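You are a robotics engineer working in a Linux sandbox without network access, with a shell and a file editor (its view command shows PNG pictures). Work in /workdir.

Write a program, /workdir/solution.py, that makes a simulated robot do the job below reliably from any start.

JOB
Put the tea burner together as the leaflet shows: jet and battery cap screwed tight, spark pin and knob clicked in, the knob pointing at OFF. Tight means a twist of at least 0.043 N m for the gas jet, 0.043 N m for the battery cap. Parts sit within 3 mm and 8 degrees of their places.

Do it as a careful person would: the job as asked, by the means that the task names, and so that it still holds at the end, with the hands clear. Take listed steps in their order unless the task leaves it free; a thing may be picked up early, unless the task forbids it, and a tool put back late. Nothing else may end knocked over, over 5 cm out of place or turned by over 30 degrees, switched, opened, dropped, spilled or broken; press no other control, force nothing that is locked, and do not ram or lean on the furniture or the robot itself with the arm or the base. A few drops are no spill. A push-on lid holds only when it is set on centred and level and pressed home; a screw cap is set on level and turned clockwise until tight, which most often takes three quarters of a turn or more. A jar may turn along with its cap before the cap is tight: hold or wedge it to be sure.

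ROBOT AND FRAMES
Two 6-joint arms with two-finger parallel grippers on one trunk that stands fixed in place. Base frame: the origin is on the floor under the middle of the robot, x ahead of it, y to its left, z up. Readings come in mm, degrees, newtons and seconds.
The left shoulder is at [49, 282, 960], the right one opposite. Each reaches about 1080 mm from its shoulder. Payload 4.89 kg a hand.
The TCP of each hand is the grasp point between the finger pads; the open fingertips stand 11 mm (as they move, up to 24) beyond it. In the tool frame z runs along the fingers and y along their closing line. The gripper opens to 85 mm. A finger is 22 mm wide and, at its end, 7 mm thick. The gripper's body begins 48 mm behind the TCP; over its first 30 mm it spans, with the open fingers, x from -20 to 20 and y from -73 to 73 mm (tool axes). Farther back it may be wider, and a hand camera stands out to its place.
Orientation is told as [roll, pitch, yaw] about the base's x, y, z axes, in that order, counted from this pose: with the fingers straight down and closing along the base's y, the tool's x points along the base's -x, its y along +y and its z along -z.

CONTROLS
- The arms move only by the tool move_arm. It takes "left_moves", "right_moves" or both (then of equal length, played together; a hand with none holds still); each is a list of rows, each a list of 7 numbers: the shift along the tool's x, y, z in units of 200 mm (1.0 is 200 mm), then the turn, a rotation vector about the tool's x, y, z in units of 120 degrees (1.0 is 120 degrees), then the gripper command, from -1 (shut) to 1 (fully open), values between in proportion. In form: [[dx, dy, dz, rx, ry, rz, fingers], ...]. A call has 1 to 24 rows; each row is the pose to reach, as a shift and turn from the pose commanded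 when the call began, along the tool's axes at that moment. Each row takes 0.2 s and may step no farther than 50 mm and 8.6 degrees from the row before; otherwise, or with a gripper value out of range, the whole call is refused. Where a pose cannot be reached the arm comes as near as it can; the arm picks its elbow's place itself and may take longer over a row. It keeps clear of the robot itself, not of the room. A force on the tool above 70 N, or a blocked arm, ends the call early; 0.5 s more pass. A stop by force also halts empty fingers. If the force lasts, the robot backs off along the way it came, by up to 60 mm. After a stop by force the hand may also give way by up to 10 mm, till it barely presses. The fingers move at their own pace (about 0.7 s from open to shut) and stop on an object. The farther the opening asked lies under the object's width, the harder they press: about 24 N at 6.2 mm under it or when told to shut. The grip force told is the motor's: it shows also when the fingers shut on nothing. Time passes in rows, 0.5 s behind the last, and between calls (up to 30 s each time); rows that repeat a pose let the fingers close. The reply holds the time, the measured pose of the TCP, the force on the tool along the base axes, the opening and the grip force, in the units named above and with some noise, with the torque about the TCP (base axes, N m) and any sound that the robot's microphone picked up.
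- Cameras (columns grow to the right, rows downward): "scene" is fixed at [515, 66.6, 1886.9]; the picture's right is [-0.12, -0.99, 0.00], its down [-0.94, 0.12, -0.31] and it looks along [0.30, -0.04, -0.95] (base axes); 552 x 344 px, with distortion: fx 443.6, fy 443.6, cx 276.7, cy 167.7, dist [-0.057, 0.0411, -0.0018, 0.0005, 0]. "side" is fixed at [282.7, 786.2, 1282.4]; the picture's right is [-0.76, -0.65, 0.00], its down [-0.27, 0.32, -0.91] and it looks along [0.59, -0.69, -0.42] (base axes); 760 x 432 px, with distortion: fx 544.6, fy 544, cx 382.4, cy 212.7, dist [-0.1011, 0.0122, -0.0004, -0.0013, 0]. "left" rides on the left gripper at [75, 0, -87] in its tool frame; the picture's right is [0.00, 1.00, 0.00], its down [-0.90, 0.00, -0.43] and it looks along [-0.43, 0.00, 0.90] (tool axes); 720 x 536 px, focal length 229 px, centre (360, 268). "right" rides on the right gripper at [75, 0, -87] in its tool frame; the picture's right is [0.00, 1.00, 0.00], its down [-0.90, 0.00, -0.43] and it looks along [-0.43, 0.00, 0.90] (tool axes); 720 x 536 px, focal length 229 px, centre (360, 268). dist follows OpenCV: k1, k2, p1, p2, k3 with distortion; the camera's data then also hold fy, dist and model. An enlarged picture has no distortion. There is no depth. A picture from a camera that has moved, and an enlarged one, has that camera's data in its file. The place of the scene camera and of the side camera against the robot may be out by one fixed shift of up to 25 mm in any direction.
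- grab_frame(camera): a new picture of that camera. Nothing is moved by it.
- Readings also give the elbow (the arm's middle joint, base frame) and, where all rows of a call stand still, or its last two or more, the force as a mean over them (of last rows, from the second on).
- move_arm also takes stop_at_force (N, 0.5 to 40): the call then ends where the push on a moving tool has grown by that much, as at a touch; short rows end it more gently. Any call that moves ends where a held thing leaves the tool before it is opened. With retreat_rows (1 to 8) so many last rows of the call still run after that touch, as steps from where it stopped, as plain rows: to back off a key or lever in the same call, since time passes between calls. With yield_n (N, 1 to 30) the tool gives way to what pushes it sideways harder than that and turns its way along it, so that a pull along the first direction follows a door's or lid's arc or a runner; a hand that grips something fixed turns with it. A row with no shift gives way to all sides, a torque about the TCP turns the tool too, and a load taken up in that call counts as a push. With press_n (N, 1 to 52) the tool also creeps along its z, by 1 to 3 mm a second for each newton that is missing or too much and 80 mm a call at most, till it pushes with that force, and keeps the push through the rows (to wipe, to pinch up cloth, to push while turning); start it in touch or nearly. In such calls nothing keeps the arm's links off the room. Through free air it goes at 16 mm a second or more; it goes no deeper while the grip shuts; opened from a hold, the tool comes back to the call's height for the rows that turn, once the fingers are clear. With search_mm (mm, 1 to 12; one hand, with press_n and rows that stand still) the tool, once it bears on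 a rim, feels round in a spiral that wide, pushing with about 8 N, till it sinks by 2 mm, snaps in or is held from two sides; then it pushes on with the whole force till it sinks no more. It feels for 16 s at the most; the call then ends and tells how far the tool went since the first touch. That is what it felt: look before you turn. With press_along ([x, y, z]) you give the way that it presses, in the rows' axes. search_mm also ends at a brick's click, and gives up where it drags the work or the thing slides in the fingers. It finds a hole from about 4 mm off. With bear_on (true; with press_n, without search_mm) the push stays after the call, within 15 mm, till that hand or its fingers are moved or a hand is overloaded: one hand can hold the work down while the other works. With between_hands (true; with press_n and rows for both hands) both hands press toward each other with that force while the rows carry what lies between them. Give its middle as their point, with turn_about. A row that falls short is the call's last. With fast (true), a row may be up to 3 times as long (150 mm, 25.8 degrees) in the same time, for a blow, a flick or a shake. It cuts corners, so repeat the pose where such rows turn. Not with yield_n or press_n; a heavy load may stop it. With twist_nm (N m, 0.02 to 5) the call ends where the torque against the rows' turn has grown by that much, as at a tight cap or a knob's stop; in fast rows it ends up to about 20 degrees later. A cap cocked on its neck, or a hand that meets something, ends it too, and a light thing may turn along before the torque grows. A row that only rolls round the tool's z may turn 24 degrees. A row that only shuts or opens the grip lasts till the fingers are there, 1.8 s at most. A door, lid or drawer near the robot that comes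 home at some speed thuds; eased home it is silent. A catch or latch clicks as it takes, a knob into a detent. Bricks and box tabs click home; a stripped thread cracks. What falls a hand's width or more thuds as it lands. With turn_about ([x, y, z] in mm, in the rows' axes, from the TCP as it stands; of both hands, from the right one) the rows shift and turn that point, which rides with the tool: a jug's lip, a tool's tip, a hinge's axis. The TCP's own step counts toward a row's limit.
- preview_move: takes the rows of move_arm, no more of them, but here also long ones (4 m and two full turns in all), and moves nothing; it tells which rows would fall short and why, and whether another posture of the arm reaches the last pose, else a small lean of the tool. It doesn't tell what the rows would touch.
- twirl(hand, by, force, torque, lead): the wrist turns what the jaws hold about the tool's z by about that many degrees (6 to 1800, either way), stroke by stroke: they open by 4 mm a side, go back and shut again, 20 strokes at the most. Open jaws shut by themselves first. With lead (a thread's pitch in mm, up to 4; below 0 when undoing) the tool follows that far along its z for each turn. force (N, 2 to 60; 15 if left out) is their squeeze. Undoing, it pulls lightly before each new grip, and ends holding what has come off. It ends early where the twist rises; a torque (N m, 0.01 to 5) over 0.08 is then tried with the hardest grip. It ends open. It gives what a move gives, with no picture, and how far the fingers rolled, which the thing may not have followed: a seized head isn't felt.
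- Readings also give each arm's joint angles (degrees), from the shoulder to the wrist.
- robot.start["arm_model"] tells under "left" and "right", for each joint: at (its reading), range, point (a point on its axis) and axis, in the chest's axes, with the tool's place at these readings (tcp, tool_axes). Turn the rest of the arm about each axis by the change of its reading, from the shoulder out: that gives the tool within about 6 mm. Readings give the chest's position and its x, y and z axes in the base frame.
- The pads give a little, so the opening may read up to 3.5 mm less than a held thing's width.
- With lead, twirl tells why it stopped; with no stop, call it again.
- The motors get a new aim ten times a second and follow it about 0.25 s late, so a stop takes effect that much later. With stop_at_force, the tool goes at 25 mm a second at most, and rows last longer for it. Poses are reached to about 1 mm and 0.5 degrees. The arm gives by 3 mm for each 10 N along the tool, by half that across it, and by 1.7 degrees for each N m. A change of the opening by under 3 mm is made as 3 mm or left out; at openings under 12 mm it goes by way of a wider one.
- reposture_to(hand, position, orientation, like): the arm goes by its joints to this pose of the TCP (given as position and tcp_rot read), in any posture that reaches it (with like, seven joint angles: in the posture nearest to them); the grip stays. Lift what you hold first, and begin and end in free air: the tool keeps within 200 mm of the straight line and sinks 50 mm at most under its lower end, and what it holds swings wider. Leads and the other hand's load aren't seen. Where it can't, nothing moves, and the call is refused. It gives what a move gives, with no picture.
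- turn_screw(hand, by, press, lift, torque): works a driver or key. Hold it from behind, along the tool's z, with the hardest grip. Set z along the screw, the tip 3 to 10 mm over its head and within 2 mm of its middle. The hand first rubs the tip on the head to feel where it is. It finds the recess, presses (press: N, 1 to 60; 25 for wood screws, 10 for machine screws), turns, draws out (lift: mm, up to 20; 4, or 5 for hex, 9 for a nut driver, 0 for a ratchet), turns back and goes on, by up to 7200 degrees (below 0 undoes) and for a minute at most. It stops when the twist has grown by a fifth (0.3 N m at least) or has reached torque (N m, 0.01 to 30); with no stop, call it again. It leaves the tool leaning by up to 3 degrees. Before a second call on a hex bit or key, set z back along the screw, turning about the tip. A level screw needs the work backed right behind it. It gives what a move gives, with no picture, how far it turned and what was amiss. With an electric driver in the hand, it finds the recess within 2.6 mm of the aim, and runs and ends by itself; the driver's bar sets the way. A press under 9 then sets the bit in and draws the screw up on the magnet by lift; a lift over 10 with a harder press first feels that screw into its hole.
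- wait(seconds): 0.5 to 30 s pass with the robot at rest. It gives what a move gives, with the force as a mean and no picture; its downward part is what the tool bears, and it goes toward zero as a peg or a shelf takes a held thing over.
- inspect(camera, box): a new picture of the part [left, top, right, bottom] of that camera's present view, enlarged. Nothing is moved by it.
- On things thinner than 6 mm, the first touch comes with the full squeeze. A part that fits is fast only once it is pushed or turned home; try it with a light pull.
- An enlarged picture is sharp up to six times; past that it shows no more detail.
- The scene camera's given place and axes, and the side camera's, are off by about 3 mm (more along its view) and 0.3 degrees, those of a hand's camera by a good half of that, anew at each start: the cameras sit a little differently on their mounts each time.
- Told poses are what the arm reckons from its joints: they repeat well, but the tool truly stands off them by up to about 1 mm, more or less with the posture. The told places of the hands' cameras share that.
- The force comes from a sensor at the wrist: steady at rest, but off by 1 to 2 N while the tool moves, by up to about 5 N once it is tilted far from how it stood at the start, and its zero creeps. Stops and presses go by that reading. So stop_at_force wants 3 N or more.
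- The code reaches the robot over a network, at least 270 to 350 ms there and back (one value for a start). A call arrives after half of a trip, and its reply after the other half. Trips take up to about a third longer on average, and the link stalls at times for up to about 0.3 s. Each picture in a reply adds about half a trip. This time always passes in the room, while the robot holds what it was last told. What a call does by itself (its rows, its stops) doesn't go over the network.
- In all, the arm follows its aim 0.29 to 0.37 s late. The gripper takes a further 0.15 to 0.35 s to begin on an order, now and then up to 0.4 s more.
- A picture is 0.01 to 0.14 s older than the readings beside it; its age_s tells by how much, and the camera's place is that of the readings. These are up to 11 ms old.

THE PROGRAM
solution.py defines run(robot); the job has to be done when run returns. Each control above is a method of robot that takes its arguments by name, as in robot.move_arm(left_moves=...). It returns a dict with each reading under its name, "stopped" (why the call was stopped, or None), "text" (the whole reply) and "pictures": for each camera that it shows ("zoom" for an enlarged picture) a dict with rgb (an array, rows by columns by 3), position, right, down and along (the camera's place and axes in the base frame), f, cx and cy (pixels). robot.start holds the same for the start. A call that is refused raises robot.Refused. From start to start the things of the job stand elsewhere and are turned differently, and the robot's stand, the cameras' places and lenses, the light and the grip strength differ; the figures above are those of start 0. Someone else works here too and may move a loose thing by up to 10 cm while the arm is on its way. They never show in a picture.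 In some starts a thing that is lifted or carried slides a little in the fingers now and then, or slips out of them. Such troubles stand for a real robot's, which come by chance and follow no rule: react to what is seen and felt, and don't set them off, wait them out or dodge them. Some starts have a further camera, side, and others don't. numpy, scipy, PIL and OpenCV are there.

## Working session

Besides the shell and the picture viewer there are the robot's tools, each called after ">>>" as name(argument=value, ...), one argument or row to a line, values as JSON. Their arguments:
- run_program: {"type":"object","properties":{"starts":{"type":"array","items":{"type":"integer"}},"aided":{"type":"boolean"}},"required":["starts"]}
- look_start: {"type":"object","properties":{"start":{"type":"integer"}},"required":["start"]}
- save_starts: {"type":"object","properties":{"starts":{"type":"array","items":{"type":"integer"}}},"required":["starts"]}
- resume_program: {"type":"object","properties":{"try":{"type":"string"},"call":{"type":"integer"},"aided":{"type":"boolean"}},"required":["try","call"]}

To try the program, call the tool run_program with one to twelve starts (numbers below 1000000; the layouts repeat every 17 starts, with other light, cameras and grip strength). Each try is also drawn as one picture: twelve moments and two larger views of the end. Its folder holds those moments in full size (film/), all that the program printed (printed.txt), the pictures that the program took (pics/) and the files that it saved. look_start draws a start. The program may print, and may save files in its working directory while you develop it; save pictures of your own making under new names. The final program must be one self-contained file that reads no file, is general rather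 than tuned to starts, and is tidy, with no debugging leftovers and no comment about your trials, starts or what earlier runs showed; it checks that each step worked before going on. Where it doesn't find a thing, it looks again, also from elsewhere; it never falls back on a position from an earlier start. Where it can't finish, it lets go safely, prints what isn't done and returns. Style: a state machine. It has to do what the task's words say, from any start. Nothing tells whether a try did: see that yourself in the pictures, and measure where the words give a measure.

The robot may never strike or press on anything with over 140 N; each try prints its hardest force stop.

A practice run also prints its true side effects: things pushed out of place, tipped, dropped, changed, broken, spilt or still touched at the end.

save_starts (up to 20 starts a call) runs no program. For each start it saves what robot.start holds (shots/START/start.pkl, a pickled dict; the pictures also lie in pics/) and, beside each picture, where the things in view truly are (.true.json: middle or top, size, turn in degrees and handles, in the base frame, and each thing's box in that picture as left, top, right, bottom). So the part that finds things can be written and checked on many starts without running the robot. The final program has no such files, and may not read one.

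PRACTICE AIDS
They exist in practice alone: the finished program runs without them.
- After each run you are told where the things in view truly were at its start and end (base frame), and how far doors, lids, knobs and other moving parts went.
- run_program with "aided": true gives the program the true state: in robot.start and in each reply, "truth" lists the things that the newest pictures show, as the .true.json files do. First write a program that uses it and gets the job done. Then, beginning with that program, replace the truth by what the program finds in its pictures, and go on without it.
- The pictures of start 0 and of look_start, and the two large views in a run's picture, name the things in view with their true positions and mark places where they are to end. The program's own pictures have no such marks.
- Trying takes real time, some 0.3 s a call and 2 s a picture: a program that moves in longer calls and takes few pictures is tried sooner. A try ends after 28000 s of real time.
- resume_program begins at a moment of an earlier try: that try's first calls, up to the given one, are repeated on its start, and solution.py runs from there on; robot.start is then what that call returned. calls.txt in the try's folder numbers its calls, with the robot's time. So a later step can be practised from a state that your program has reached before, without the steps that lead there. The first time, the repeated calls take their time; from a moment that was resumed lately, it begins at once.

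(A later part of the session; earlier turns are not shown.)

```bash
cd /workdir/dev; cat p5_arm.py dbg.py
```

```text
# ---------------------------------------------------------------- the gripper and the arm

WIDE_OPEN = 85.0
SHUT = 0.0
PAD = 11.0
CRUISE = 80.0


def tip_reach(opening):
    """How far the fingertips stand beyond the TCP."""
    return math.sqrt(57.5 ** 2 - (opening / 2 - 5.65) ** 2) - 32.8


def lattice(x0, x1, y0, y1, z0, z1, step):
    """Points on the faces of a box."""
    spans = [np.linspace(a, b, math.ceil(abs(b - a) / step) + 1) for a, b in ((x0, x1), (y0, y1), (z0, z1))]
    points = np.stack(np.meshgrid(*spans), -1).reshape(-1, 3)
    return points[np.any((points == [x0, y0, z0]) | (points == [x1, y1, z1]), axis=1)]


@functools.lru_cache(64)
def gripper_points(opening, step):
    """The gripper in the tool frame; the farther from the tips, the coarser."""
    inner, tip = opening / 2, tip_reach(opening)
    finger = np.vstack([
        lattice(-PAD, PAD, inner, inner + 7, tip - 37, tip, step),
        lattice(-7.5, 7.5, inner + 7, inner + 13.5, tip - 25, tip - 7, step * 1.5),
        lattice(-7.5, 7.5, inner + 7, inner + 16, tip - 40, tip - 25, step * 1.5),
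        lattice(-19, 19, inner, inner + 19, tip - 55, tip - 36, step * 2),
        lattice(-19, 19, inner / 2, inner + 30, tip - 70, tip - 48, step * 2),
        *[lattice(-15, 15, y - 5, y + 5, z - 5, z + 5, step * 2)
          for y, z in spaced((inner + 25.6, tip - 51), (57 + inner / 8, -63 - 0.55 * inner), 6) if z > -56]])
    return np.vstack([finger, finger * [1, -1, 1], lattice(-20, 20, -70, 70, -95, -48, step * 3)])


HOUSING = np.vstack([
    *[circle(40, z, 20) for z in range(-95, -300, -30)],
    lattice(-55, -37, -18, 18, -120, -80, 18), lattice(58, 98, -17, 17, -120, -81, 12)])


def pad_edges(opening):
    """The edges of the finger pads that the hand's own camera sees."""
    inner, tip = opening / 2, tip_reach(opening) - 0.5
    lines = [((PAD, inner + y, tip - 35), (PAD, inner + y, tip - 5)) for y in (1.7, 6.8)] + [
        ((PAD, inner + 1.7, tip - 37), (PAD, inner + 6.8, tip - 37)),
        ((10, inner, tip - 1.3), (10, inner + 6.8, tip - 1.3)),
        ((-7, inner, tip), (7, inner, tip)),
        ((-PAD, inner, tip - 35), (-PAD, inner, tip - 5))]
    edges = np.vstack([edge_line(*np.multiply(line, [1, side, 1]), -UP, -UP) for line in lines for side in (-1, 1)])
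    return Shape().add(edges[:, 0], GREY, edges)


def rows_between(a, b, length=45.0, angle=8.0):
    """How many rows it takes from pose a to pose b."""
    return max(norm(b[:3, 3] - a[:3, 3]) / length, norm(turn_of(inv(a) @ b)) / angle)


def between(a, b, share):
    pose = a @ turn(*turn_of(inv(a) @ b) * share)
    pose[:3, 3] = a[:3, 3] + share * (b[:3, 3] - a[:3, 3])
    return pose


def paced(path, length=45.0, angle=8.0):
    """Evenly spaced rows along a path of poses, without its first."""
    marks = np.cumsum([0.0] + [rows_between(a, b, length, angle) + 1e-9 for a, b in zip(path, path[1:])])
    at = np.interp(np.linspace(0, marks[-1], math.ceil(marks[-1]) + 1)[1:], marks, range(len(path)))
    first = np.minimum(at.astype(int), len(path) - 2)
    return [between(path[k], path[k + 1], t - k) for k, t in zip(first, at)]


def raised(pose, height):
    return shift(z=height) @ pose


class Readings:
    """The robot, with the newest of each of its readings."""

    def __init__(self, robot):
        self.robot = robot
        self.latest = dict(robot.start)
        self.heard = ''

    def call(self, control, **arguments):
        reply = getattr(self.robot, control)(**arguments)
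        self.latest.update(reply)
        self.heard += str(reply.get('heard', ''))
        debug.called(control, arguments, reply) #DBG
        return reply


class Hand:
    """One arm with its gripper and its camera."""

    ARM, WRIST, TOOL, SIDESTEP = 817.0, 100.0, 242.0, 134.0

    def __init__(self, readings, name):
        self.readings, self.name = readings, name
        self.base = np.add(readings.latest['chest position'], readings.latest['arm_model'][name]['point'][0])
        self.side = math.copysign(1.0, self.base[1])
        self.asked = WIDE_OPEN
        picture = readings.latest['pictures'][name]
        camera = shift(*picture['position'])
        camera[:3, :3] = np.transpose([picture['right'], picture['down'], picture['along']])
        self.mount = inv(self.pose) @ camera
        self.lens = View(picture, camera)
        self.calibrate(self.lens.toward(self.pose))

    def calibrate(self, view):
        """Finds where the camera truly sits from how it sees the finger pads."""
        seen, score = fit_shape([view], pad_edges(self.opening), self.pose, motions_of(self.pose, x=5, y=5, z=6), search=3)
        if score > 0.45:
            self.mount = inv(seen) @ self.pose @ self.mount
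        debug.say('calibrated', self.name, self.mount[:3, 3], score) #DBG

    def reading(self, key):
        return self.readings.latest[f'{self.name}_{key}']

    @property
    def pose(self):
        roll, pitch, yaw = self.reading('tcp_rot')
        return shift(*self.reading('position')) @ turn(z=yaw) @ turn(y=pitch) @ turn(x=roll) @ FINGERS_DOWN

    @property
    def opening(self):
        return float(self.reading('grip_width'))

    @property
    def force(self):
        return np.array(self.reading('wrist_force'), float)

    def bearing(self, points):
        """The heading of the arm's plane, in radians, with the wrist at these points."""
        x, y = np.moveaxis(points[..., :2] - self.base[:2], -1, 0)
        return np.arctan2(y, x) + self.side * np.arcsin(self.SIDESTEP / np.maximum(np.hypot(x, y), 200))

    def posture(self, poses):
        """For tool poses: the reach to spare, the last joint's angle, and the places of the wrist's joints."""
        x, z = poses[..., :3, 0], poses[..., :3, 2]
        third = poses[..., :3, 3] - self.TOOL * z
        bearing = self.bearing(third)
        across = np.stack([-np.sin(bearing), np.cos(bearing), 0 * bearing], -1)
        link = unit(np.cross(z, across))
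        second = third - self.WRIST * link
        first = second + self.side * self.SIDESTEP * across
        roll = np.degrees(np.arctan2((np.cross(x, link) * z).sum(-1), -(link * x).sum(-1)))
        return self.ARM - np.linalg.norm(first - self.base, axis=-1), roll, np.stack([first, second, third], -2)

    def within_reach(self, pose, spare=6.0):
        """The pose, drawn toward the shoulder as far as need be."""
        short = max(spare - self.posture(pose)[0], 0.0)
        return shift(*unit((self.base - pose[:3, 3]) * [1, 1, 0]) * short * 1.1) @ pose

    def blend(self, start, goal):
        """Poses from start to goal that turn the way the last joint allows."""
        leans, yaws = [], []
        for pose in (start, goal):
            lean = swing(-UP, pose[:3, 2])
            _, roll, wrist = self.posture(pose)
            nearest = math.degrees(self.bearing(wrist[2])) - roll
            leans.append(turn_of(lean))
            yaws.append(nearest + wrap(heading(-(inv(lean) @ pose)[:3, 0]) - nearest))
        count = 2 + math.ceil(max(rows_between(start, goal, 15, 5), abs(yaws[1] - yaws[0]) / 8))
        return [shift(*place) @ turn(*lean) @ turn(z=yaw) @ FINGERS_DOWN for place, lean, yaw in zip(
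            np.linspace(start[:3, 3], goal[:3, 3], count), np.linspace(*leans, count), np.linspace(*yaws, count))]

    def rows(self, poses):
        """The arguments of a move through these poses."""
        fingers, rows = float(np.clip(2 * self.asked / WIDE_OPEN - 1, -1, 1)), []
        for step in inv(self.pose) @ np.array(poses):
            rows.append([*map(float, step[:3, 3] / 200), *map(float, turn_of(step) / 120), fingers])
        return {f'{self.name}_moves': rows}

    def can_follow(self, poses):
        """Whether the arm could run through these poses without falling short."""
        try:
            return 'fall short' not in self.readings.call('preview_move', **self.rows(some(poses, 24)))['text']
        except self.readings.robot.Refused:
            return True

    def play(self, poses, opening=None, **options):
        """Runs the tool through the poses, a row for each. Returns whether it was stopped or fell short."""
        self.asked = self.asked if opening is None else opening
        pace = (140, 24) if options.get('fast') else (49, 8.5)
        while len(poses):
            poses = paced([self.pose, poses[0]], *pace) + list(poses[1:])
            count = next((k for k, pose in enumerate(poses[:24]) if norm(turn_of(inv(self.pose) @ pose)) > 165), 24)
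            now, poses = poses[:count], poses[count:]
            try:
                stopped = self.readings.call('move_arm', **self.rows(now), **options)['stopped']
            except self.readings.robot.Refused:
                debug.say('REFUSED') #DBG
                return True
            if stopped or rows_between(self.pose, now[-1], 10, 6) > 1:
                return True
        return False

    def go(self, *goals, opening=None, **options):
        return self.play(paced([self.pose, *goals]), opening, **options)

    def set_fingers(self, opening):
        self.play([self.pose], opening)

    def rise(self, height):
        return self.go(self.within_reach(raised(self.pose, height), 2))

    def push(self, rise, force):
        """Moves slowly up or down till the load has grown by the force. Returns whether it did."""
        return self.play(paced([self.pose, raised(self.pose, rise)], max(1.5, abs(rise) / 23)), stop_at_force=force)

    def feel_round(self):
        """Bears lightly straight down, feeling for the way in."""
        self.play([self.pose] * 3, press_n=8, search_mm=4, press_along=[float(k) for k in -self.pose[2, :3]])

    def route(self, start, goal, relief, load=NO_POINTS, fast=False):
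        """Rows that rise, cross over everything in the way, and come straight down on the goal."""
        bulk = np.vstack([gripper_points(round(self.opening), 4), gripper_points(round(self.asked), 4), HOUSING, load])
        path = self.blend(start, goal)
        for _ in range(2):
            path = [path[0], *map(self.within_reach, path[1:-1]), path[-1]]
            poses = np.array(path)
            from_ends = np.min([np.linalg.norm((poses - end)[:, :2, 3], axis=1) for end in (start, goal)], 0)
            heights = poses[:, 2, 3]
            clearance = heights + (poses[:, 2, :3] @ bulk.T).min(1) - relief.table
            lifts = np.maximum(relief.overlap(poses, bulk, ROOMY) + 14, np.minimum(2 * from_ends, CRUISE) - clearance).clip(0)
            path = [raised(pose, lift) for pose, lift in zip(path, arch(heights + lifts) - heights)]
        pace = (70, 15) if fast else (45, 8)
        rise, descent = ([*paced(ends, *pace)] if rows_between(*ends) > 0.02 else []
                         for ends in ([start, path[0]], [path[-1], goal]))
        across = paced(path, *pace)
        return rise + rise[-1:] + across + across[-1:] + descent + descent[-1:]

    def travel(self, goal, relief, load=NO_POINTS, opening=None):
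        """Goes to a pose over everything in the way. Returns whether it was stopped."""
        fast = len(load) == 0
        self.asked = self.asked if opening is None else opening
        return self.play(self.route(self.pose, goal, relief, load, fast), **({'fast': True} if fast else {}))

    def look(self, points=None, margin=8.0):
        """A picture from this hand, enlarged round the points."""
        camera = self.pose @ self.mount
        frame = np.array([self.lens.width, self.lens.height], float)
        middle, size = frame / 2, frame
        if points is not None:
            local = moved(inv(camera), points)
            depth = np.maximum(local[:, 2:], 20)
            low, high = (np.clip(extreme(frame / 2 + self.lens.focal * (local[:, :2] + sign * margin) / depth, 0), 0, frame)
                         for extreme, sign in ((np.min, -1), (np.max, 1)))
            size = frame * max(((high - low) / frame).max(), 1 / 6)
            middle = np.clip((low + high) / 2, size / 2, frame - size / 2)
        corners = [int(round(edge)) for edge in (*middle - size / 2, *middle + size / 2)]
        picture = self.readings.call('inspect', camera=self.name, box=corners)['pictures']['zoom']
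        view = View(picture, camera, moved(self.pose, gripper_points(round(self.opening), 1.2)))
        debug.looked(self, view) #DBG
        return view


def arch(heights):
    """The lowest curve over the heights that never sags."""
    heights = np.array(heights, float)
    for a in range(len(heights)):
        for b in range(a + 2, len(heights)):
            heights[a:b + 1] = np.maximum(heights[a:b + 1], np.linspace(heights[a], heights[b], b - a + 1))
    return heights


import pickle, time, types, os
class Debug:
    lenient=False
    def __init__(s): s.n=0; s.t=0; s.k=0; s.views=[]; s.truth={}; s.quiet=False; s.sb=[]
    def fmt(s,a):
        if isinstance(a,np.ndarray) and a.shape==(4,4): return '[%.1f %.1f %.1f | yaw %.1f tilt %.1f]'%(*a[:3,3],heading(a[:3,0] if tilt_of(a)<80 or tilt_of(a)>100 else a[:3,2]),tilt_of(a))
        if isinstance(a,np.ndarray): return str(np.round(a,1).tolist())
        if isinstance(a,(float,np.floating)): return '%.2f'%a
        return str(a)
    def say(s,*a):
        if a[0]=='SETBACK' and 'anew' not in a[2] and 'otherwise' not in a[2]: s.sb.append('%d %s: %s'%(s.n,a[1].split()[-1],a[2].replace('it was ','').replace('it ','')[:16]))
        line='%3d %5.1f '%(s.n,s.t)+' '.join(map(s.fmt,a))
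        if os.environ.get('SAY'): print(line)
        else:
            with open('log.txt','a') as f: f.write(line+'\n')
    def called(s,control,args,reply):
        s.n+=1; s.t=reply.get('time',s.t)
        for t in reply.get('truth') or []: s.truth[t['name']]=t
        if control in('inspect','grab_frame'): return
        if control=='preview_move': return s.say('    preview',reply['text'][:600].replace('\n',' | '))
        h='left' if 'left_moves' in args or args.get('hand')=='left' else 'right'
        opts={k:(np.round(v,2).tolist() if isinstance(v,list) else v) for k,v in args.items() if 'moves' not in k and k!='hand'}
        extra=[l for l in reply['text'].split('\n') if l and not l.startswith(('left_','right_','chest','time','truth')) and 'joints allow a turn' not in l]
        s.say('    >',h[0],len(args.get(h+'_moves',[])),opts or '',reply[h+'_position'],reply[h+'_tcp_rot'],'F',reply[h+'_wrist_force'],'T',reply[h+'_torque'],'w',reply[h+'_grip_width'],reply[h+'_gripper_force'],' | '.join(extra)[:420])
    def looked(s,hand,view):
        view.tag=s.n
        c=np.eye(4); c[:3,:3]=view.axes.T; c[:3,3]=view.eye
        s.views.append(dict(n=s.n,hand=hand.name,camera=c,tool=hand.pose,opening=hand.opening,fits=[],picture=dict(rgb=cv2.imencode('.png',view.rgb)[1],f=view.focal,cx=view.centre[0]+.5,cy=view.centre[1]+.5),truth=dict(s.truth)))
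        view.rec=dict(r=s.views[-1],im=np.clip(view.rgb[::-1,::-1,::-1]*1.25,0,255).astype(np.uint8).copy(),line=0)
    def draw(s,im,view,name,p,col=(0,255,0)):
        v=view if np.ndim(view.screen) else view.toward(p)
        for u in [view.width-1,view.height-1]-view.project(v.visible_edges(SHAPES[name],p)[:,0])[0]:
            cv2.circle(im,(int(u[0]*16),int(u[1]*16)),10,col,-1,cv2.LINE_AA,4)
    def fitted(s,view,label,name,p,score,before):
        s.say(label.upper(),name,p,score,'moved',(p-before)[:3,3],'turn',turn_of(p@inv(before)))
        c=view.rec; r=c['r']; r['fits'].append((label,name,p,score,before)); pickle.dump(r,open('view_%03d.pkl'%r['n'],'wb'))
        s.draw(c['im'],view,name,p,{'mate':(255,255,0),'wide':(255,255,0),'slid':(0,0,255),'neighbour':(255,255,0)}.get(label,(0,255,0))); c['line']+=1
        cv2.putText(c['im'],'%d %s %s %.2f'%(r['n'],label,name,score),(5,26*c['line']),0,0.8,(0,255,255),2); cv2.imwrite('fit_%03d.jpg'%r['n'],c['im'])
    def surveyed(s,views,survey):
        ims=[]
        for v,r in zip(views,s.views[-len(views):]):
            im=v.rgb[::-1,::-1,::-1].copy(); pickle.dump(r,open('view_%03d.pkl'%r['n'],'wb'))
            for n,p in survey.poses.items():
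                if n!='body' or True: s.draw(im,v,n,p)
            ims.append(im)
        cv2.imwrite('survey_%03d.jpg'%s.n,np.hstack(ims))
        s.say('SURVEY',*[x for n,p in survey.poses.items() for x in (n,p[:2,3].round())])
    def planned(s,m):
        d=lambda p:'%s spare %d roll %d'%(s.fmt(p),*m.hand.posture(p)[:2])
        s.say('PLAN',m.part.name,round(m.cost,1),m.hand.name,'final' if m.final else 'VIA','w',m.grip.width,m.grip.opening,'pick',d(m.source@m.grip.tool),'place',d(m.target@m.grip.tool))
    def screwed(s,*a): pass
    def verdict(s,job):
        if 'truth' not in job.readings.robot.start: return
        s.truth={}; job.readings.call('grab_frame',camera='scene'); T=s.truth; b=T['tea burner body']
        B=shift(*b['centre'][:2],740)@turn(z=b['yaw']+90)@shift(21.7); bad=[]
        for n,p in PARTS.items():
            t=T.get({'trivet':'tea pan trivet'}.get(n,n))
            if t is None: bad.append(n+'?'); continue
            e=moved(inv(B@p.seat),[*t['centre'][:2],t['foot_top_z'][0]]); y=wrap(t['yaw']-b['yaw'],360/len(p.symmetry)) if len(p.symmetry)<5 else 0
            if norm(e[:2])>2.6 or abs(e[2])>1.3 or t['tilt']>3 or abs(y)>3: bad.append('%s %s yaw %d tilt %d'%(n,e.round(1),y,t['tilt']) if n in job.done else '-')
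        print('VERDICT',bad or 'ok','setbacks',' / '.join(s.sb))
    def entered(s,job,state):
        s.say('== '+state.__name__)
        d={k:v for k,v in job.__dict__.items() if k not in('readings','hands','move')}
        m=job.move; d['ground']=job.ground and job.ground.__dict__
        ck=dict(job=d,state=state.__name__,n=s.n,t=s.t,latest={k:v for k,v in job.readings.latest.items() if k not in('pictures','truth')},
            hands=[dict({k:v for k,v in h.__dict__.items() if k not in('readings','lens')},lens=(h.lens.width,h.lens.height,h.lens.focal)) for h in job.hands],
            move=m and dict(m.__dict__,hand=job.hands.index(m.hand),grip=m.grip.__dict__,part=m.part.name))
        try:
            if s.n!=getattr(s,'saved',-1): open('ck_%03d.pkl'%s.n,'wb').write(__import__('zlib').compress(pickle.dumps(ck)))
        except Exception as e: s.say('CKFAIL',e)
        s.saved=s.n
    def restore(s,robot,ck):
        job=Job.__new__(Job); job.__dict__.update(ck['job']); s.n,s.t=ck['n'],ck['t']
        if job.ground: g=Ground.__new__(Ground); g.__dict__.update(job.ground); job.ground=g
        job.readings=Readings(robot); job.readings.latest={**ck['latest'],**robot.start}; job.hands=[]
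        for d in ck['hands']:
            h=Hand.__new__(Hand); h.__dict__.update(d); h.readings=job.readings; h.lens=types.SimpleNamespace(**dict(zip(('width','height','focal'),d['lens']))); job.hands.append(h)
        m=ck['move']; job.move=m and Move(**dict(m,hand=job.hands[m['hand']],grip=Grip(**m['grip']),part=PARTS.get(m['part'],BLOCK)))
        return job,getattr(job,ck['state'])
debug=Debug()
```

```bash
cd /workdir/dev; cat p6_plan.py p8_hunt.py
```

```text
# ---------------------------------------------------------------- the parts and their grips

ROUND = tuple(range(0, 360, 15))
SIXTHS = tuple(range(0, 360, 60))
QUARTERS = (0, 90, 180, 270)
BOTH_WAYS = (0, 180)
LEANS = (0, 6, -6, 12, -12, 18, -18, 25, -25, 33, -33)
STEEP_LEANS = (0, 18, -18, 36, -36, 45, -45, 54, -54)


@dataclass
class Grip:
    """A way to hold a part: the tool's pose in the part's frame, and the openings on it and round it."""
    tool: np.ndarray
    width: float
    opening: float
    cost: float


def pinches(point, width, floor, yaws=(0,), leans=LEANS, roll=0.0, cost=0.0, rest=np.eye(4)):
    """Grips whose pads meet the part round a point, and reach down to the floor's height.

    They are laid out for the part resting as `rest` has it, at yaw 0 closing along y.
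    """
    grips = []
    for lean in leans:
        sine, cosine = abs(math.sin(math.radians(lean))), math.cos(math.radians(lean))
        depth = point[2] - floor
        behind = depth * sine / cosine
        ahead = min(depth * cosine / max(sine, 1e-6), 2 * PAD / cosine - behind)
        corner = shift(x=(ahead - behind) / 2, z=-depth)
        pad = corner @ turn(y=abs(lean)) @ shift(x=-PAD, z=tip_reach(width)) @ FINGERS_DOWN
        pad = turn(z=180) @ pad @ turn(z=180) if lean < 0 else pad
        for yaw in yaws:
            tool = inv(rest) @ shift(*point) @ turn(z=yaw) @ turn(x=roll) @ pad
            grips += [Grip(tool, width, min(width + gap, WIDE_OPEN), cost + extra) for gap, extra in ((16, 0), (8, 1.5))]
    return grips


def about_axis(grips, angles):
    return [Grip(turn(z=a) @ g.tool, g.width, g.opening, g.cost) for a in angles for g in grips]


def lying(radius, length):
    """The pose of a rod lying along x with its middle over the origin."""
    return shift(z=radius) @ turn(y=90) @ shift(z=-length / 2)


def on_deck(x, y, z):
    return shift(x, y, DECK + z)


@dataclass
class Part:
    """One step of the leaflet."""
    name: str
    seat: np.ndarray            # its pose on the body
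    entry: float                # how far over its seat it begins to go in
    symmetry: tuple             # the turns about its axis that leave it alike
    grips: list
    mate: str = 'body'          # what it is aimed by
    proud: float = 0.0          # how far over its seat it stays till it is clicked or screwed home
    pitch: float = 0.0          # of its thread, if it has one
    turns: float = 0.0          # that its thread takes
    rests: tuple = (np.eye(4),)  # how it may lie on the table
    reversible: bool = False    # whether it is alike either way up

    @property
    def shape(self):
        return SHAPES[self.name]

    @property
    def keyed(self):
        """Whether its turn about its axis matters in the end."""
        return self.symmetry != ROUND and not self.pitch


PIN_LYING, BATTERY_LYING = lying(5, 39), lying(7.1, 50)
PIN_IN_BLOCK = shift(26, 0, 15)
PARTS = {part.name: part for part in (
    Part('gas jet', on_deck(0, 0, 13), 5.5, SIXTHS, pinches((0, 0, 6), 14.2, 1.8, yaws=(90,)), proud=3.5, pitch=1.0, turns=3),
    Part('drip ring', on_deck(0, 0, 0), 9, (0,),
         about_axis(pinches((0, 63.6, 12), 4.8, 7.5, roll=-9) + pinches((0, 63.6, 12), 4.8, 7.5, (180,), roll=9), ROUND)),
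    Part('spark pin', on_deck(*PIN_SOCKET, 1.3), 7.5, ROUND,
         pinches((0, 0, 26), 10, 17)
         + pinches((3, 0, 5), 10, 1, BOTH_WAYS, STEEP_LEANS, rest=PIN_LYING)
         + [grip for x in (-15, 15) for grip in pinches((x, 0, 5), 10, 1, BOTH_WAYS, (0,), cost=1.5, rest=PIN_LYING)]
         + [grip for y in (0, -6, 6) for grip in pinches((0, y, 5), 39, 1, (90, 270), (0,), cost=3, rest=PIN_LYING)],
         proud=7.0, rests=(PIN_LYING,)),
    Part('burner cup', on_deck(0, 0, 3), 11, ROUND, pinches((0, 0, 27), 58, 20)),
    Part('flame ring', on_deck(0, 0, 30), 7, ROUND, pinches((0, 0, 11.5), 58, 7.2), 'burner cup'),
    Part('burner cap', on_deck(0, 0, 40), 7, ROUND, pinches((0, 0, 9), 54, 7.0), 'flame ring'),
    Part('pan support', on_deck(0, 0, 0.5), 5, QUARTERS,
         about_axis(pinches((0, 60.2, 59), 45.5, 54, BOTH_WAYS) + pinches((72, 0, 54), 5, 40, BOTH_WAYS, cost=3), (45,))),
    Part('trivet', on_deck(0, 0, 57.5), 8, QUARTERS, pinches((29, 0, 16), 4.6, 10, BOTH_WAYS), 'pan support'),
    Part('knob collar', on_deck(*VALVE, 0), 9, ROUND, pinches((0, 0, 5), 48, 1.5), reversible=True),
    Part('gas knob', on_deck(*VALVE, 8.5), 12, (0,),
         pinches((0, 0, 19), 11.5, 13, BOTH_WAYS) + pinches((0, 0, 5), 38, 1.5, ROUND, LEANS[::2] + (-40, -47), cost=2), proud=2.0),
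    Part('battery', on_deck(*BATTERY_TUBE, -28), 40, ROUND,
         pinches((0, 0, 45.5), 14.2, 41.7) + pinches((17, 0, 7.1), 14.2, 2.5, BOTH_WAYS, STEEP_LEANS, rest=BATTERY_LYING),
         rests=(np.eye(4), BATTERY_LYING)),
    Part('battery cap', on_deck(*BATTERY_TUBE, 4), 10, ROUND, pinches((0, 0, 16), 30, 10), proud=4.0, pitch=2.0, turns=2),
)}
BLOCK = Part('block', np.eye(4), 0, (0,), [grip for x in (0, -20, 20) for grip in pinches((x, 0, 17), 50, 12.5, BOTH_WAYS, cost=abs(x) / 20)])


# ---------------------------------------------------------------- planning a carry

TIGHT, SNUG, EASY, ROOMY, WRIST_ROOM = 1.5, 4.5, 10.5, 19.5, 60.0
STEEPEST = 58.0
REGRIP_COST = 8.0
BUMP_COST = 8.0


class Relief:
    """The height of whatever stands on the table, cell by cell, and the tool poses at which a hand has met something."""

    CELL, CORNER, SIZE = 1.5, np.array([350.0, -900.0]), np.array([700, 1200])

    def __init__(self, table, clouds, bumps=()):
        self.table, self.bumps = table, bumps
        self.heights = np.full(self.SIZE, table, np.float32)
        self.grown = {}
        for cloud in clouds:
            np.maximum.at(self.heights, self.cells(cloud), cloud[:, 2].astype(np.float32))

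    def cells(self, points):
        at = np.clip(((points[..., :2] - self.CORNER) / self.CELL).astype(int), 0, self.SIZE - 1)
        return at[..., 0], at[..., 1]

    def under(self, points, margin):
        """The greatest height within the margin round each point; for a margin below zero, the least."""
        if margin not in self.grown:
            width = 2 * round(abs(margin) / self.CELL) + 1
            brush = cv2.getStructuringElement(cv2.MORPH_ELLIPSE if margin < ROOMY else cv2.MORPH_RECT, (width, width))
            self.grown[margin] = (cv2.dilate if margin > 0 else cv2.erode)(self.heights, brush)
        return self.grown[margin][self.cells(points)]

    def overlap(self, poses, points, margin):
        """For each pose, how far it must rise for the points that ride with it to be clear."""
        world = riding(poses, points)
        return (self.under(world, margin) - world[..., 2]).max(-1)

    def gap(self, poses, points):
        """For each pose, how far it must rise or sink for the points to rest on something."""
        return np.clip(0, self.overlap(poses, points, -SNUG), self.overlap(poses, points, SNUG))

    def room(self, points):
        """How far each point is from the nearest thing."""
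        bare = (self.heights < self.table + 1).astype(np.uint8)
        return cv2.distanceTransform(bare, cv2.DIST_L2, 5)[self.cells(points)] * self.CELL


def strain(hand, poses, grip, relief):
    """How awkward each tool pose is for the hand, and infinite where it can't be had."""
    spare, roll, wrist = hand.posture(poses)
    tilt = np.degrees(np.arccos(np.clip(-poses[:, 2, 2], -1, 1)))
    cost = np.where((spare > 8) & (np.abs(roll) < 163) & (tilt < STEEPEST), (roll / 130) ** 2 + (tilt / 20) ** 2, np.inf)
    cost[(relief.under(wrist, WRIST_ROOM) + WRIST_ROOM > wrist[..., 2]).any(1)] = np.inf
    cost += np.maximum(-hand.side * wrist[:, 2, 1] - 100, 0) / 60 + (4 * poses[:, 2, 1]) ** 2
    for bump in relief.bumps:
        alike = np.abs((poses * bump)[:, :3, :3].sum(1)).min(1) > 0.985
        cost += BUMP_COST * (alike & (np.linalg.norm((poses - bump)[:, :3, 3], axis=1) < 15))
    left = np.flatnonzero(np.isfinite(cost))
    if len(left):
        poses = poses[left]
        fingers = np.vstack([gripper_points(round(grip.opening), 4), gripper_points(round(grip.width), 4)])
        lifted = poses.copy()
        lifted[:, 2, 3] += np.maximum(relief.overlap(poses, np.vstack([fingers, HOUSING]), ROOMY) + 14, 45)
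        spare = hand.posture(lifted)[0]
        hits = (relief.overlap(poses, fingers, TIGHT) > -0.3) | (relief.overlap(poses, HOUSING, EASY) > -5)
        cost[left] += (np.where(hits | (spare < 3), np.inf, np.maximum(25 - spare, 0) / 12)
                       + 2.5 * (relief.overlap(poses, fingers, SNUG) > 0) + 0.8 * (relief.overlap(poses, fingers, EASY) > 0)
                       + 1.5 * (relief.overlap(poses, HOUSING, ROOMY) > -15))
    return cost


def best_turn(hand, grip, pose, angles, relief):
    """Of a part's poses turned by these angles, the one that suits the grip best, after its cost."""
    poses = np.array([pose @ turn(z=a) for a in angles])
    costs = strain(hand, poses @ grip.tool, grip, relief)
    return costs.min(), poses[costs.argmin()]


def best_seat(hand, grip, part, seat, relief):
    """The same at the part's seat; a part that is screwed on goes where a long stroke begins."""
    if not part.pitch:
        return best_turn(hand, grip, seat, part.symmetry, relief)
    poses = np.array([seat @ turn(z=-a) for a in ROUND])
    costs = strain(hand, poses @ grip.tool, grip, relief)
    ahead = np.array([np.roll(costs, -k) for k in range(len(ROUND))])
    length = np.isfinite(np.cumsum(ahead, 0)).sum(0)
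    costs = np.where(length > 6, costs.min() + 40 / np.maximum(length, 1), np.inf)
    return costs.min(), poses[costs.argmin()]


@dataclass
class Move:
    """One carry of a thing by one hand: to its seat, or to another place on the table."""
    cost: float
    part: Part
    hand: Hand
    grip: Grip
    source: np.ndarray
    target: np.ndarray
    final: bool = False
    tipping: bool = False       # whether the thing is left to drop onto its foot


def cheapest(moves, count):
    return sorted((move for move in moves if np.isfinite(move.cost)), key=lambda move: move.cost)[:count]


def ways_to_take(hands, part, pose, relief):
    """Moves, as yet without a target, for each grip that is free on a part."""
    for hand in hands:
        for grip in part.grips:
            cost, source = best_turn(hand, grip, pose, part.symmetry, relief)
            if np.isfinite(cost):
                yield Move(cost + grip.cost, part, hand, grip, source, source)


def to_rest(move, rest, relief, extra=0.0):
    cost, target = best_turn(move.hand, move.grip, rest, move.part.symmetry, relief)
    return replace(move, cost=move.cost + cost + extra, target=target, final=False, tipping=False)


def to_seat(move, seat, relief):
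    cost, target = best_seat(move.hand, move.grip, move.part, seat, relief)
    return replace(move, cost=move.cost + cost, target=target, final=True, tipping=False)


def from_above(move, rest):
    """Whether the move's grip could take the part as it rests."""
    return any(tilt_of(rest @ turn(z=a) @ move.grip.tool) > 180 - STEEPEST for a in move.part.symmetry)


def plan_moves(hands, part, pose, seat, relief, rests):
    """The first carries of the easiest ways to the seat; `rests` lists poses to put the part down in."""
    picks = list(ways_to_take(hands, part, pose, relief))
    moves, picks = [to_seat(pick, seat, relief) for pick in picks], cheapest(picks, 10)
    places = cheapest((place for place in ways_to_take(hands, part, seat, relief) if rests and from_above(place, rests[0][0])), 16)
    best = min([move.cost for move in moves], default=np.inf)
    for rest, cost in rests if picks and places and best > picks[0].cost + places[0].cost + REGRIP_COST - 2 else ():
        cost += REGRIP_COST + min(to_rest(place, rest, relief).cost for place in places)
        if cost + picks[0].cost < best + 2:
            moves += [to_rest(pick, rest, relief, cost) for pick in picks]
            best = min(move.cost for move in moves)
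    return cheapest(moves, 24)


def grips_when_fallen(part, pose):
    """Grips across the widest place of a fallen part, each with the heading of its top and the tool's lean toward that."""
    points = moved(pose, part.shape.points)
    for yaw in [heading(pose[:3, 2])] if tilt_of(pose) < 155 else heading(pose[:3, 1]) + np.array(ROUND[::2]):
        across = turn(z=yaw)[:3, 1]
        reach = points @ across
        width, middle = np.ptp(reach), (reach.min() + reach.max()) / 2
        point = np.mean([points[side * (reach - middle) > width / 2 - 0.4].mean(0) for side in (-1, 1)], 0)
        floor = max(points[:, 2].min() + 1.2, point[2] - 6)
        for grip in pinches(point, width, floor, (yaw, yaw + 180), STEEP_LEANS, rest=pose) if width < WIDE_OPEN - 12 else ():
            x, _, z = -(turn(z=-yaw) @ pose @ grip.tool)[:3, 2]
            yield grip, yaw, math.degrees(math.atan2(x, z))


def plan_righting(hands, part, pose, relief, spots):
    """Carries that take a fallen part and set it down nearer upright."""
    moves = []
    for grip, yaw, lean in grips_when_fallen(part, pose):
        fingers = moved(grip.tool, gripper_points(round(grip.width), 4))
        for hand, last_lean in ((hand, last_lean) for hand in hands for last_lean in (18, 36, 45, 54)):
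            swung = min(tilt_of(pose), lean + last_lean)
            left = tilt_of(pose) - swung
            if left > 25 and swung < 85:
                continue
            attitude = turn(y=-swung) @ turn(z=-yaw) @ shift(*-moved(pose, part.shape.middle)) @ pose
            foot, tips = (moved(attitude, points)[:, 2].min() for points in (part.shape.points, fingers))
            fall = max(foot - tips + 1, 0)
            cost = grip.cost + left / 4 + fall / 4 + strain(hand, pose[None] @ grip.tool, grip, relief)[0]
            for spot, extra in spots if np.isfinite(cost) else ():
                targets = np.array([shift(*spot, relief.table - foot + fall) @ turn(z=a) @ attitude for a in ROUND])
                costs = strain(hand, targets @ grip.tool, grip, relief)
                moves.append(Move(cost + extra + costs.min(), part, hand, grip, pose, targets[costs.argmin()], tipping=True))
    return cheapest(moves, 24)


# ---------------------------------------------------------------- finding a part that may lie any way

class Clues:
    """The paints and edges in a picture that the known things do not account for."""

    BINS = 8

    def __init__(self, view, colour, ground, known, near):
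        clouds = [moved(pose, SHAPES[name].points) for name, pose in known.items()]
        self.view = view = view.toward(shift(*near), clouds)
        self.scale = float(view.focal / view.project(near)[1])
        paints = paint_maps(view, colour)
        self.paints = np.array([paints[paint] for paint in sorted(paints)])
        foreign = ground.foreign_in(view) & (self.marked(np.vstack(clouds), 3) == 0)
        self.paints *= ~foreign
        for cloud, name in zip(clouds, known):
            for paint in set(SHAPES[name].paint):
                self.paints[paint] *= 1 - 0.7 * self.marked(cloud[SHAPES[name].paint == paint], 1.5)
        grain = max(self.scale / 2, 1)
        tone = (cv2.GaussianBlur(view.tone, (0, 0), grain - 0.7) - cv2.GaussianBlur(view.tone, (0, 0), 3 * grain)) * grain
        slopes = np.array([cv2.Sobel(tone, cv2.CV_32F, *order) for order in ((1, 0), (0, 1))])
        dx, dy = np.take_along_axis(slopes, np.hypot(*slopes).argmax(2)[None, ..., None], 3)[..., 0]
        edges = cv2.Canny((dx * 1000).astype(np.int16), (dy * 1000).astype(np.int16), 170, 340, L2gradient=True) > 0
        outlines = [view.visible_edges(SHAPES[name], pose)[:, 0] for name, pose in known.items()]
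        edges &= foreign + self.marked(np.vstack(outlines), 1.5) + self.marked(view.fingers, 0.5) == 0
        across = np.degrees(np.arctan2(dy, dx))
        self.gaps = [cv2.distanceTransform(np.uint8(~edges | (np.abs(wrap(across - a, 180)) > 24)), cv2.DIST_L2, 3) / self.scale
                     for a in np.arange(self.BINS) * 180 / self.BINS + 90]
        self.nearness = None

    def marked(self, points, margin):
        """The pixels within the margin round these points."""
        pixels, depth = self.view.project(points)
        columns, rows = np.rint(pixels[self.view.inside(pixels) & (depth > 1)]).astype(int).T
        mask = np.zeros((self.view.height, self.view.width), np.uint8)
        mask[rows, columns] = 1
        return cv2.dilate(mask, np.ones((2 * math.ceil(margin * self.scale) + 1,) * 2, np.uint8))

    def soften(self, tolerance):
        """Sets how near an edge must lie; edges count for less where they are dense."""
        near = [np.exp(-0.5 * (gap / tolerance) ** 2) for gap in self.gaps]
        width = int(12 * tolerance * self.scale)
        self.nearness = np.array([layer - cv2.blur(layer, (width, width)) for layer in near])

    def sample(self, points):
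        """The rows and columns of points, and whether each is in sight."""
        view = self.view
        pixels, depth = view.project(points)
        seen = view.inside(pixels)
        columns, rows = np.moveaxis((pixels + 0.5).astype(int) * seen[..., None], -1, 0)
        return rows, columns, seen & (depth < view.screen[(rows / view.cell).astype(int), (columns / view.cell).astype(int)] + 8)

    def weigh(self, poses, points, paint, edges):
        """For each pose, the sums of the paint that is found, the paint in sight, and the same for edges."""
        rows, columns, seen = self.sample(riding(poses, points))
        painted = (self.paints[paint, rows, columns] * seen).sum(1), seen.sum(1) / len(points)
        eyes = riding(inv(poses), self.view.eye[None]).astype(np.float32)[:, 0]
        first, second = (eyes @ edges[:, k].T > (edges[:, 0] * edges[:, k]).sum(1) for k in (2, 3))
        weight = (first ^ second) + (first & second) * np.float32(0.5) * ((edges[:, 2] * edges[:, 3]).sum(1) < 0.8)
        places = riding(poses, edges[:, 0])
        dx, dy = np.moveaxis(self.view.project(riding(poses, edges[:, 0] + edges[:, 1]))[0] - self.view.project(places)[0], -1, 0)
        rows, columns, seen = self.sample(places)
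        near = self.nearness[np.rint(np.arctan2(dy, dx) * self.BINS / np.pi).astype(int) % self.BINS, rows, columns]
        share = seen * weight / (weight.sum(1, keepdims=True) + 1e-6)
        return np.array([painted[0] / len(points), painted[1], (near * share).sum(1), share.sum(1)])


def faceted(shape):
    """A shape's edges, with its round walls broken into facets."""
    edges = [shape.edges]
    for frame, (r0, z0), (r1, z1) in shape.walls:
        normals = [moved(turn(z=a), [z1 - z0, 0, r0 - r1]) for a in (-15, 15)]
        line = edge_line([r0, 0, z0], [r1, 0, z1], *normals)
        edges += [moved_edges(frame @ turn(z=a), line) for a in range(0, 360, 30)]
    return np.vstack(edges)


def hunt(clues, shape, relief, zones, dead_ends=()):
    """The likeliest poses of a shape: many are tried, and the best are shaken into place.

    A zone is a place, how far round it to try, and how many poses to try there.
    """
    dice = np.random.default_rng(len(dead_ends))
    chosen = dice.choice(len(shape.points), 60)
    points, paint = shape.points[chosen] - shape.middle, shape.paint[chosen]
    edges = moved_edges(shift(*-shape.middle), dice.permutation(faceted(shape))[:160])
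    radius = np.linalg.norm(points, axis=1).mean()

    def scores(poses):
        painted, seen, edged, outlined = sum(clue.weigh(poses, points, paint, edges) for clue in clues)
        fresh = np.prod([np.linalg.norm(poses[:, :2, 3] - place[:2], axis=1) > 30 for place in dead_ends], 0)
        return (0.25 + painted / (seen + 0.3)) * (0.1 + edged / (outlined + 0.3)) * fresh

    def best(poses, count, apart):
        poses = poses[np.argsort(-np.concatenate([scores(chunk) for chunk in np.array_split(poses, len(poses) // 3000 + 1)]))]
        kinds = np.rint(np.column_stack([poses[:, :3, 3], 1.5 * radius * poses[:, :3, 2]]) / apart)
        return poses[np.sort(np.unique(kinds, axis=0, return_index=True)[1])[:count]]

    places = np.vstack([dice.normal(place[:2], spread, (tries, 2)) for place, spread, tries in zones])
    angles = dice.uniform(0, [360, 180, 360], (len(places), 3))
    angles[::2, 1] = dice.normal(0, 18, len(angles[::2]))
    poses = np.tile(np.eye(4), (len(places), 1, 1))
    poses[:, :2, 3], poses[:, :3, :3] = places, Rotation.from_euler('zyz', angles, degrees=True).as_matrix()
    poses[:, 2, 3] = relief.overlap(poses, edges[:, 0], 0)
    for tolerance, kept in ((5, 1000), (3.5, 400), (2.5, 200), (1.8, 100), (1.2, 50), (0.8, 30)):
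        for clue in clues:
            clue.soften(max(tolerance * min(radius / 20, 1), 1 / clue.scale))
        for _ in range(3):
            poses = best(poses, kept, 2 * tolerance + 2)
            shaken = np.repeat(poses, 4000 // kept, 0)
            sizes = tolerance * dice.uniform(0.1, 1.2, (len(shaken), 1))
            turns = Rotation.from_rotvec(dice.normal(0, 1 / radius, (len(shaken), 3)) * sizes)
            shaken[:, :3, :3] = turns.as_matrix() @ shaken[:, :3, :3]
            shaken[:, :3, 3] += dice.normal(0, 1, (len(shaken), 3)) * sizes
            shaken[:, 2, 3] += relief.gap(shaken, edges[:, 0])
            poses = np.vstack([poses, shaken])
    return list(best(poses, 5, radius) @ shift(*-shape.middle))


def levelled(part, pose, relief):
    """A pose made exact where it is close to one in which the part rests on a flat top."""
    shape = part.shape
    for rest in (np.eye(4), *part.rests):
        level = turn(z=heading(pose[:3, 2])) @ rest
        if math.radians(angle_between(pose[:3, 2], level[:3, 2])) * breadth(shape.at(rest)) < 5:
            pose = turned_about(pose, moved(pose, shape.middle), swing(pose[:3, 2], level[:3, 2]))
    rise = relief.overlap(pose, shape.points, 0)
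    return raised(pose, rise) if abs(rise) < 3 else pose


def make_out(clues, part, relief, lead):
    """How a part lies near a first guess, and how well pictures from close by bear that out."""
    shape, views, found = part.shape, [clue.view for clue in clues], []

    def weigh(pose):
        pose, score = fit_shape(views, shape, pose, motions_of(x=2, y=2, z=2, a=5, b=5, c=5), 3)
        length = sum(len(view.visible_edges(shape, pose)) for view in views)
        upright = tilt_of(pose) < 45
        if tilt_of(pose) < 90 or not part.reversible:
            found.append(((score - 0.3) * length * (1.15 if upright else 1.0), score, pose))

    for pose in (lead, *hunt(clues, shape, relief, [(moved(lead, shape.middle), 6 + breadth(shape) / 10, 25000)])):
        weigh(pose)
        weigh(pose @ turned_about(np.eye(4), shape.middle, turn(x=180)))
    _, score, pose = max(found, key=lambda entry: entry[0], default=(0.0, 0.0, lead))
    return levelled(part, pose, relief), score
```

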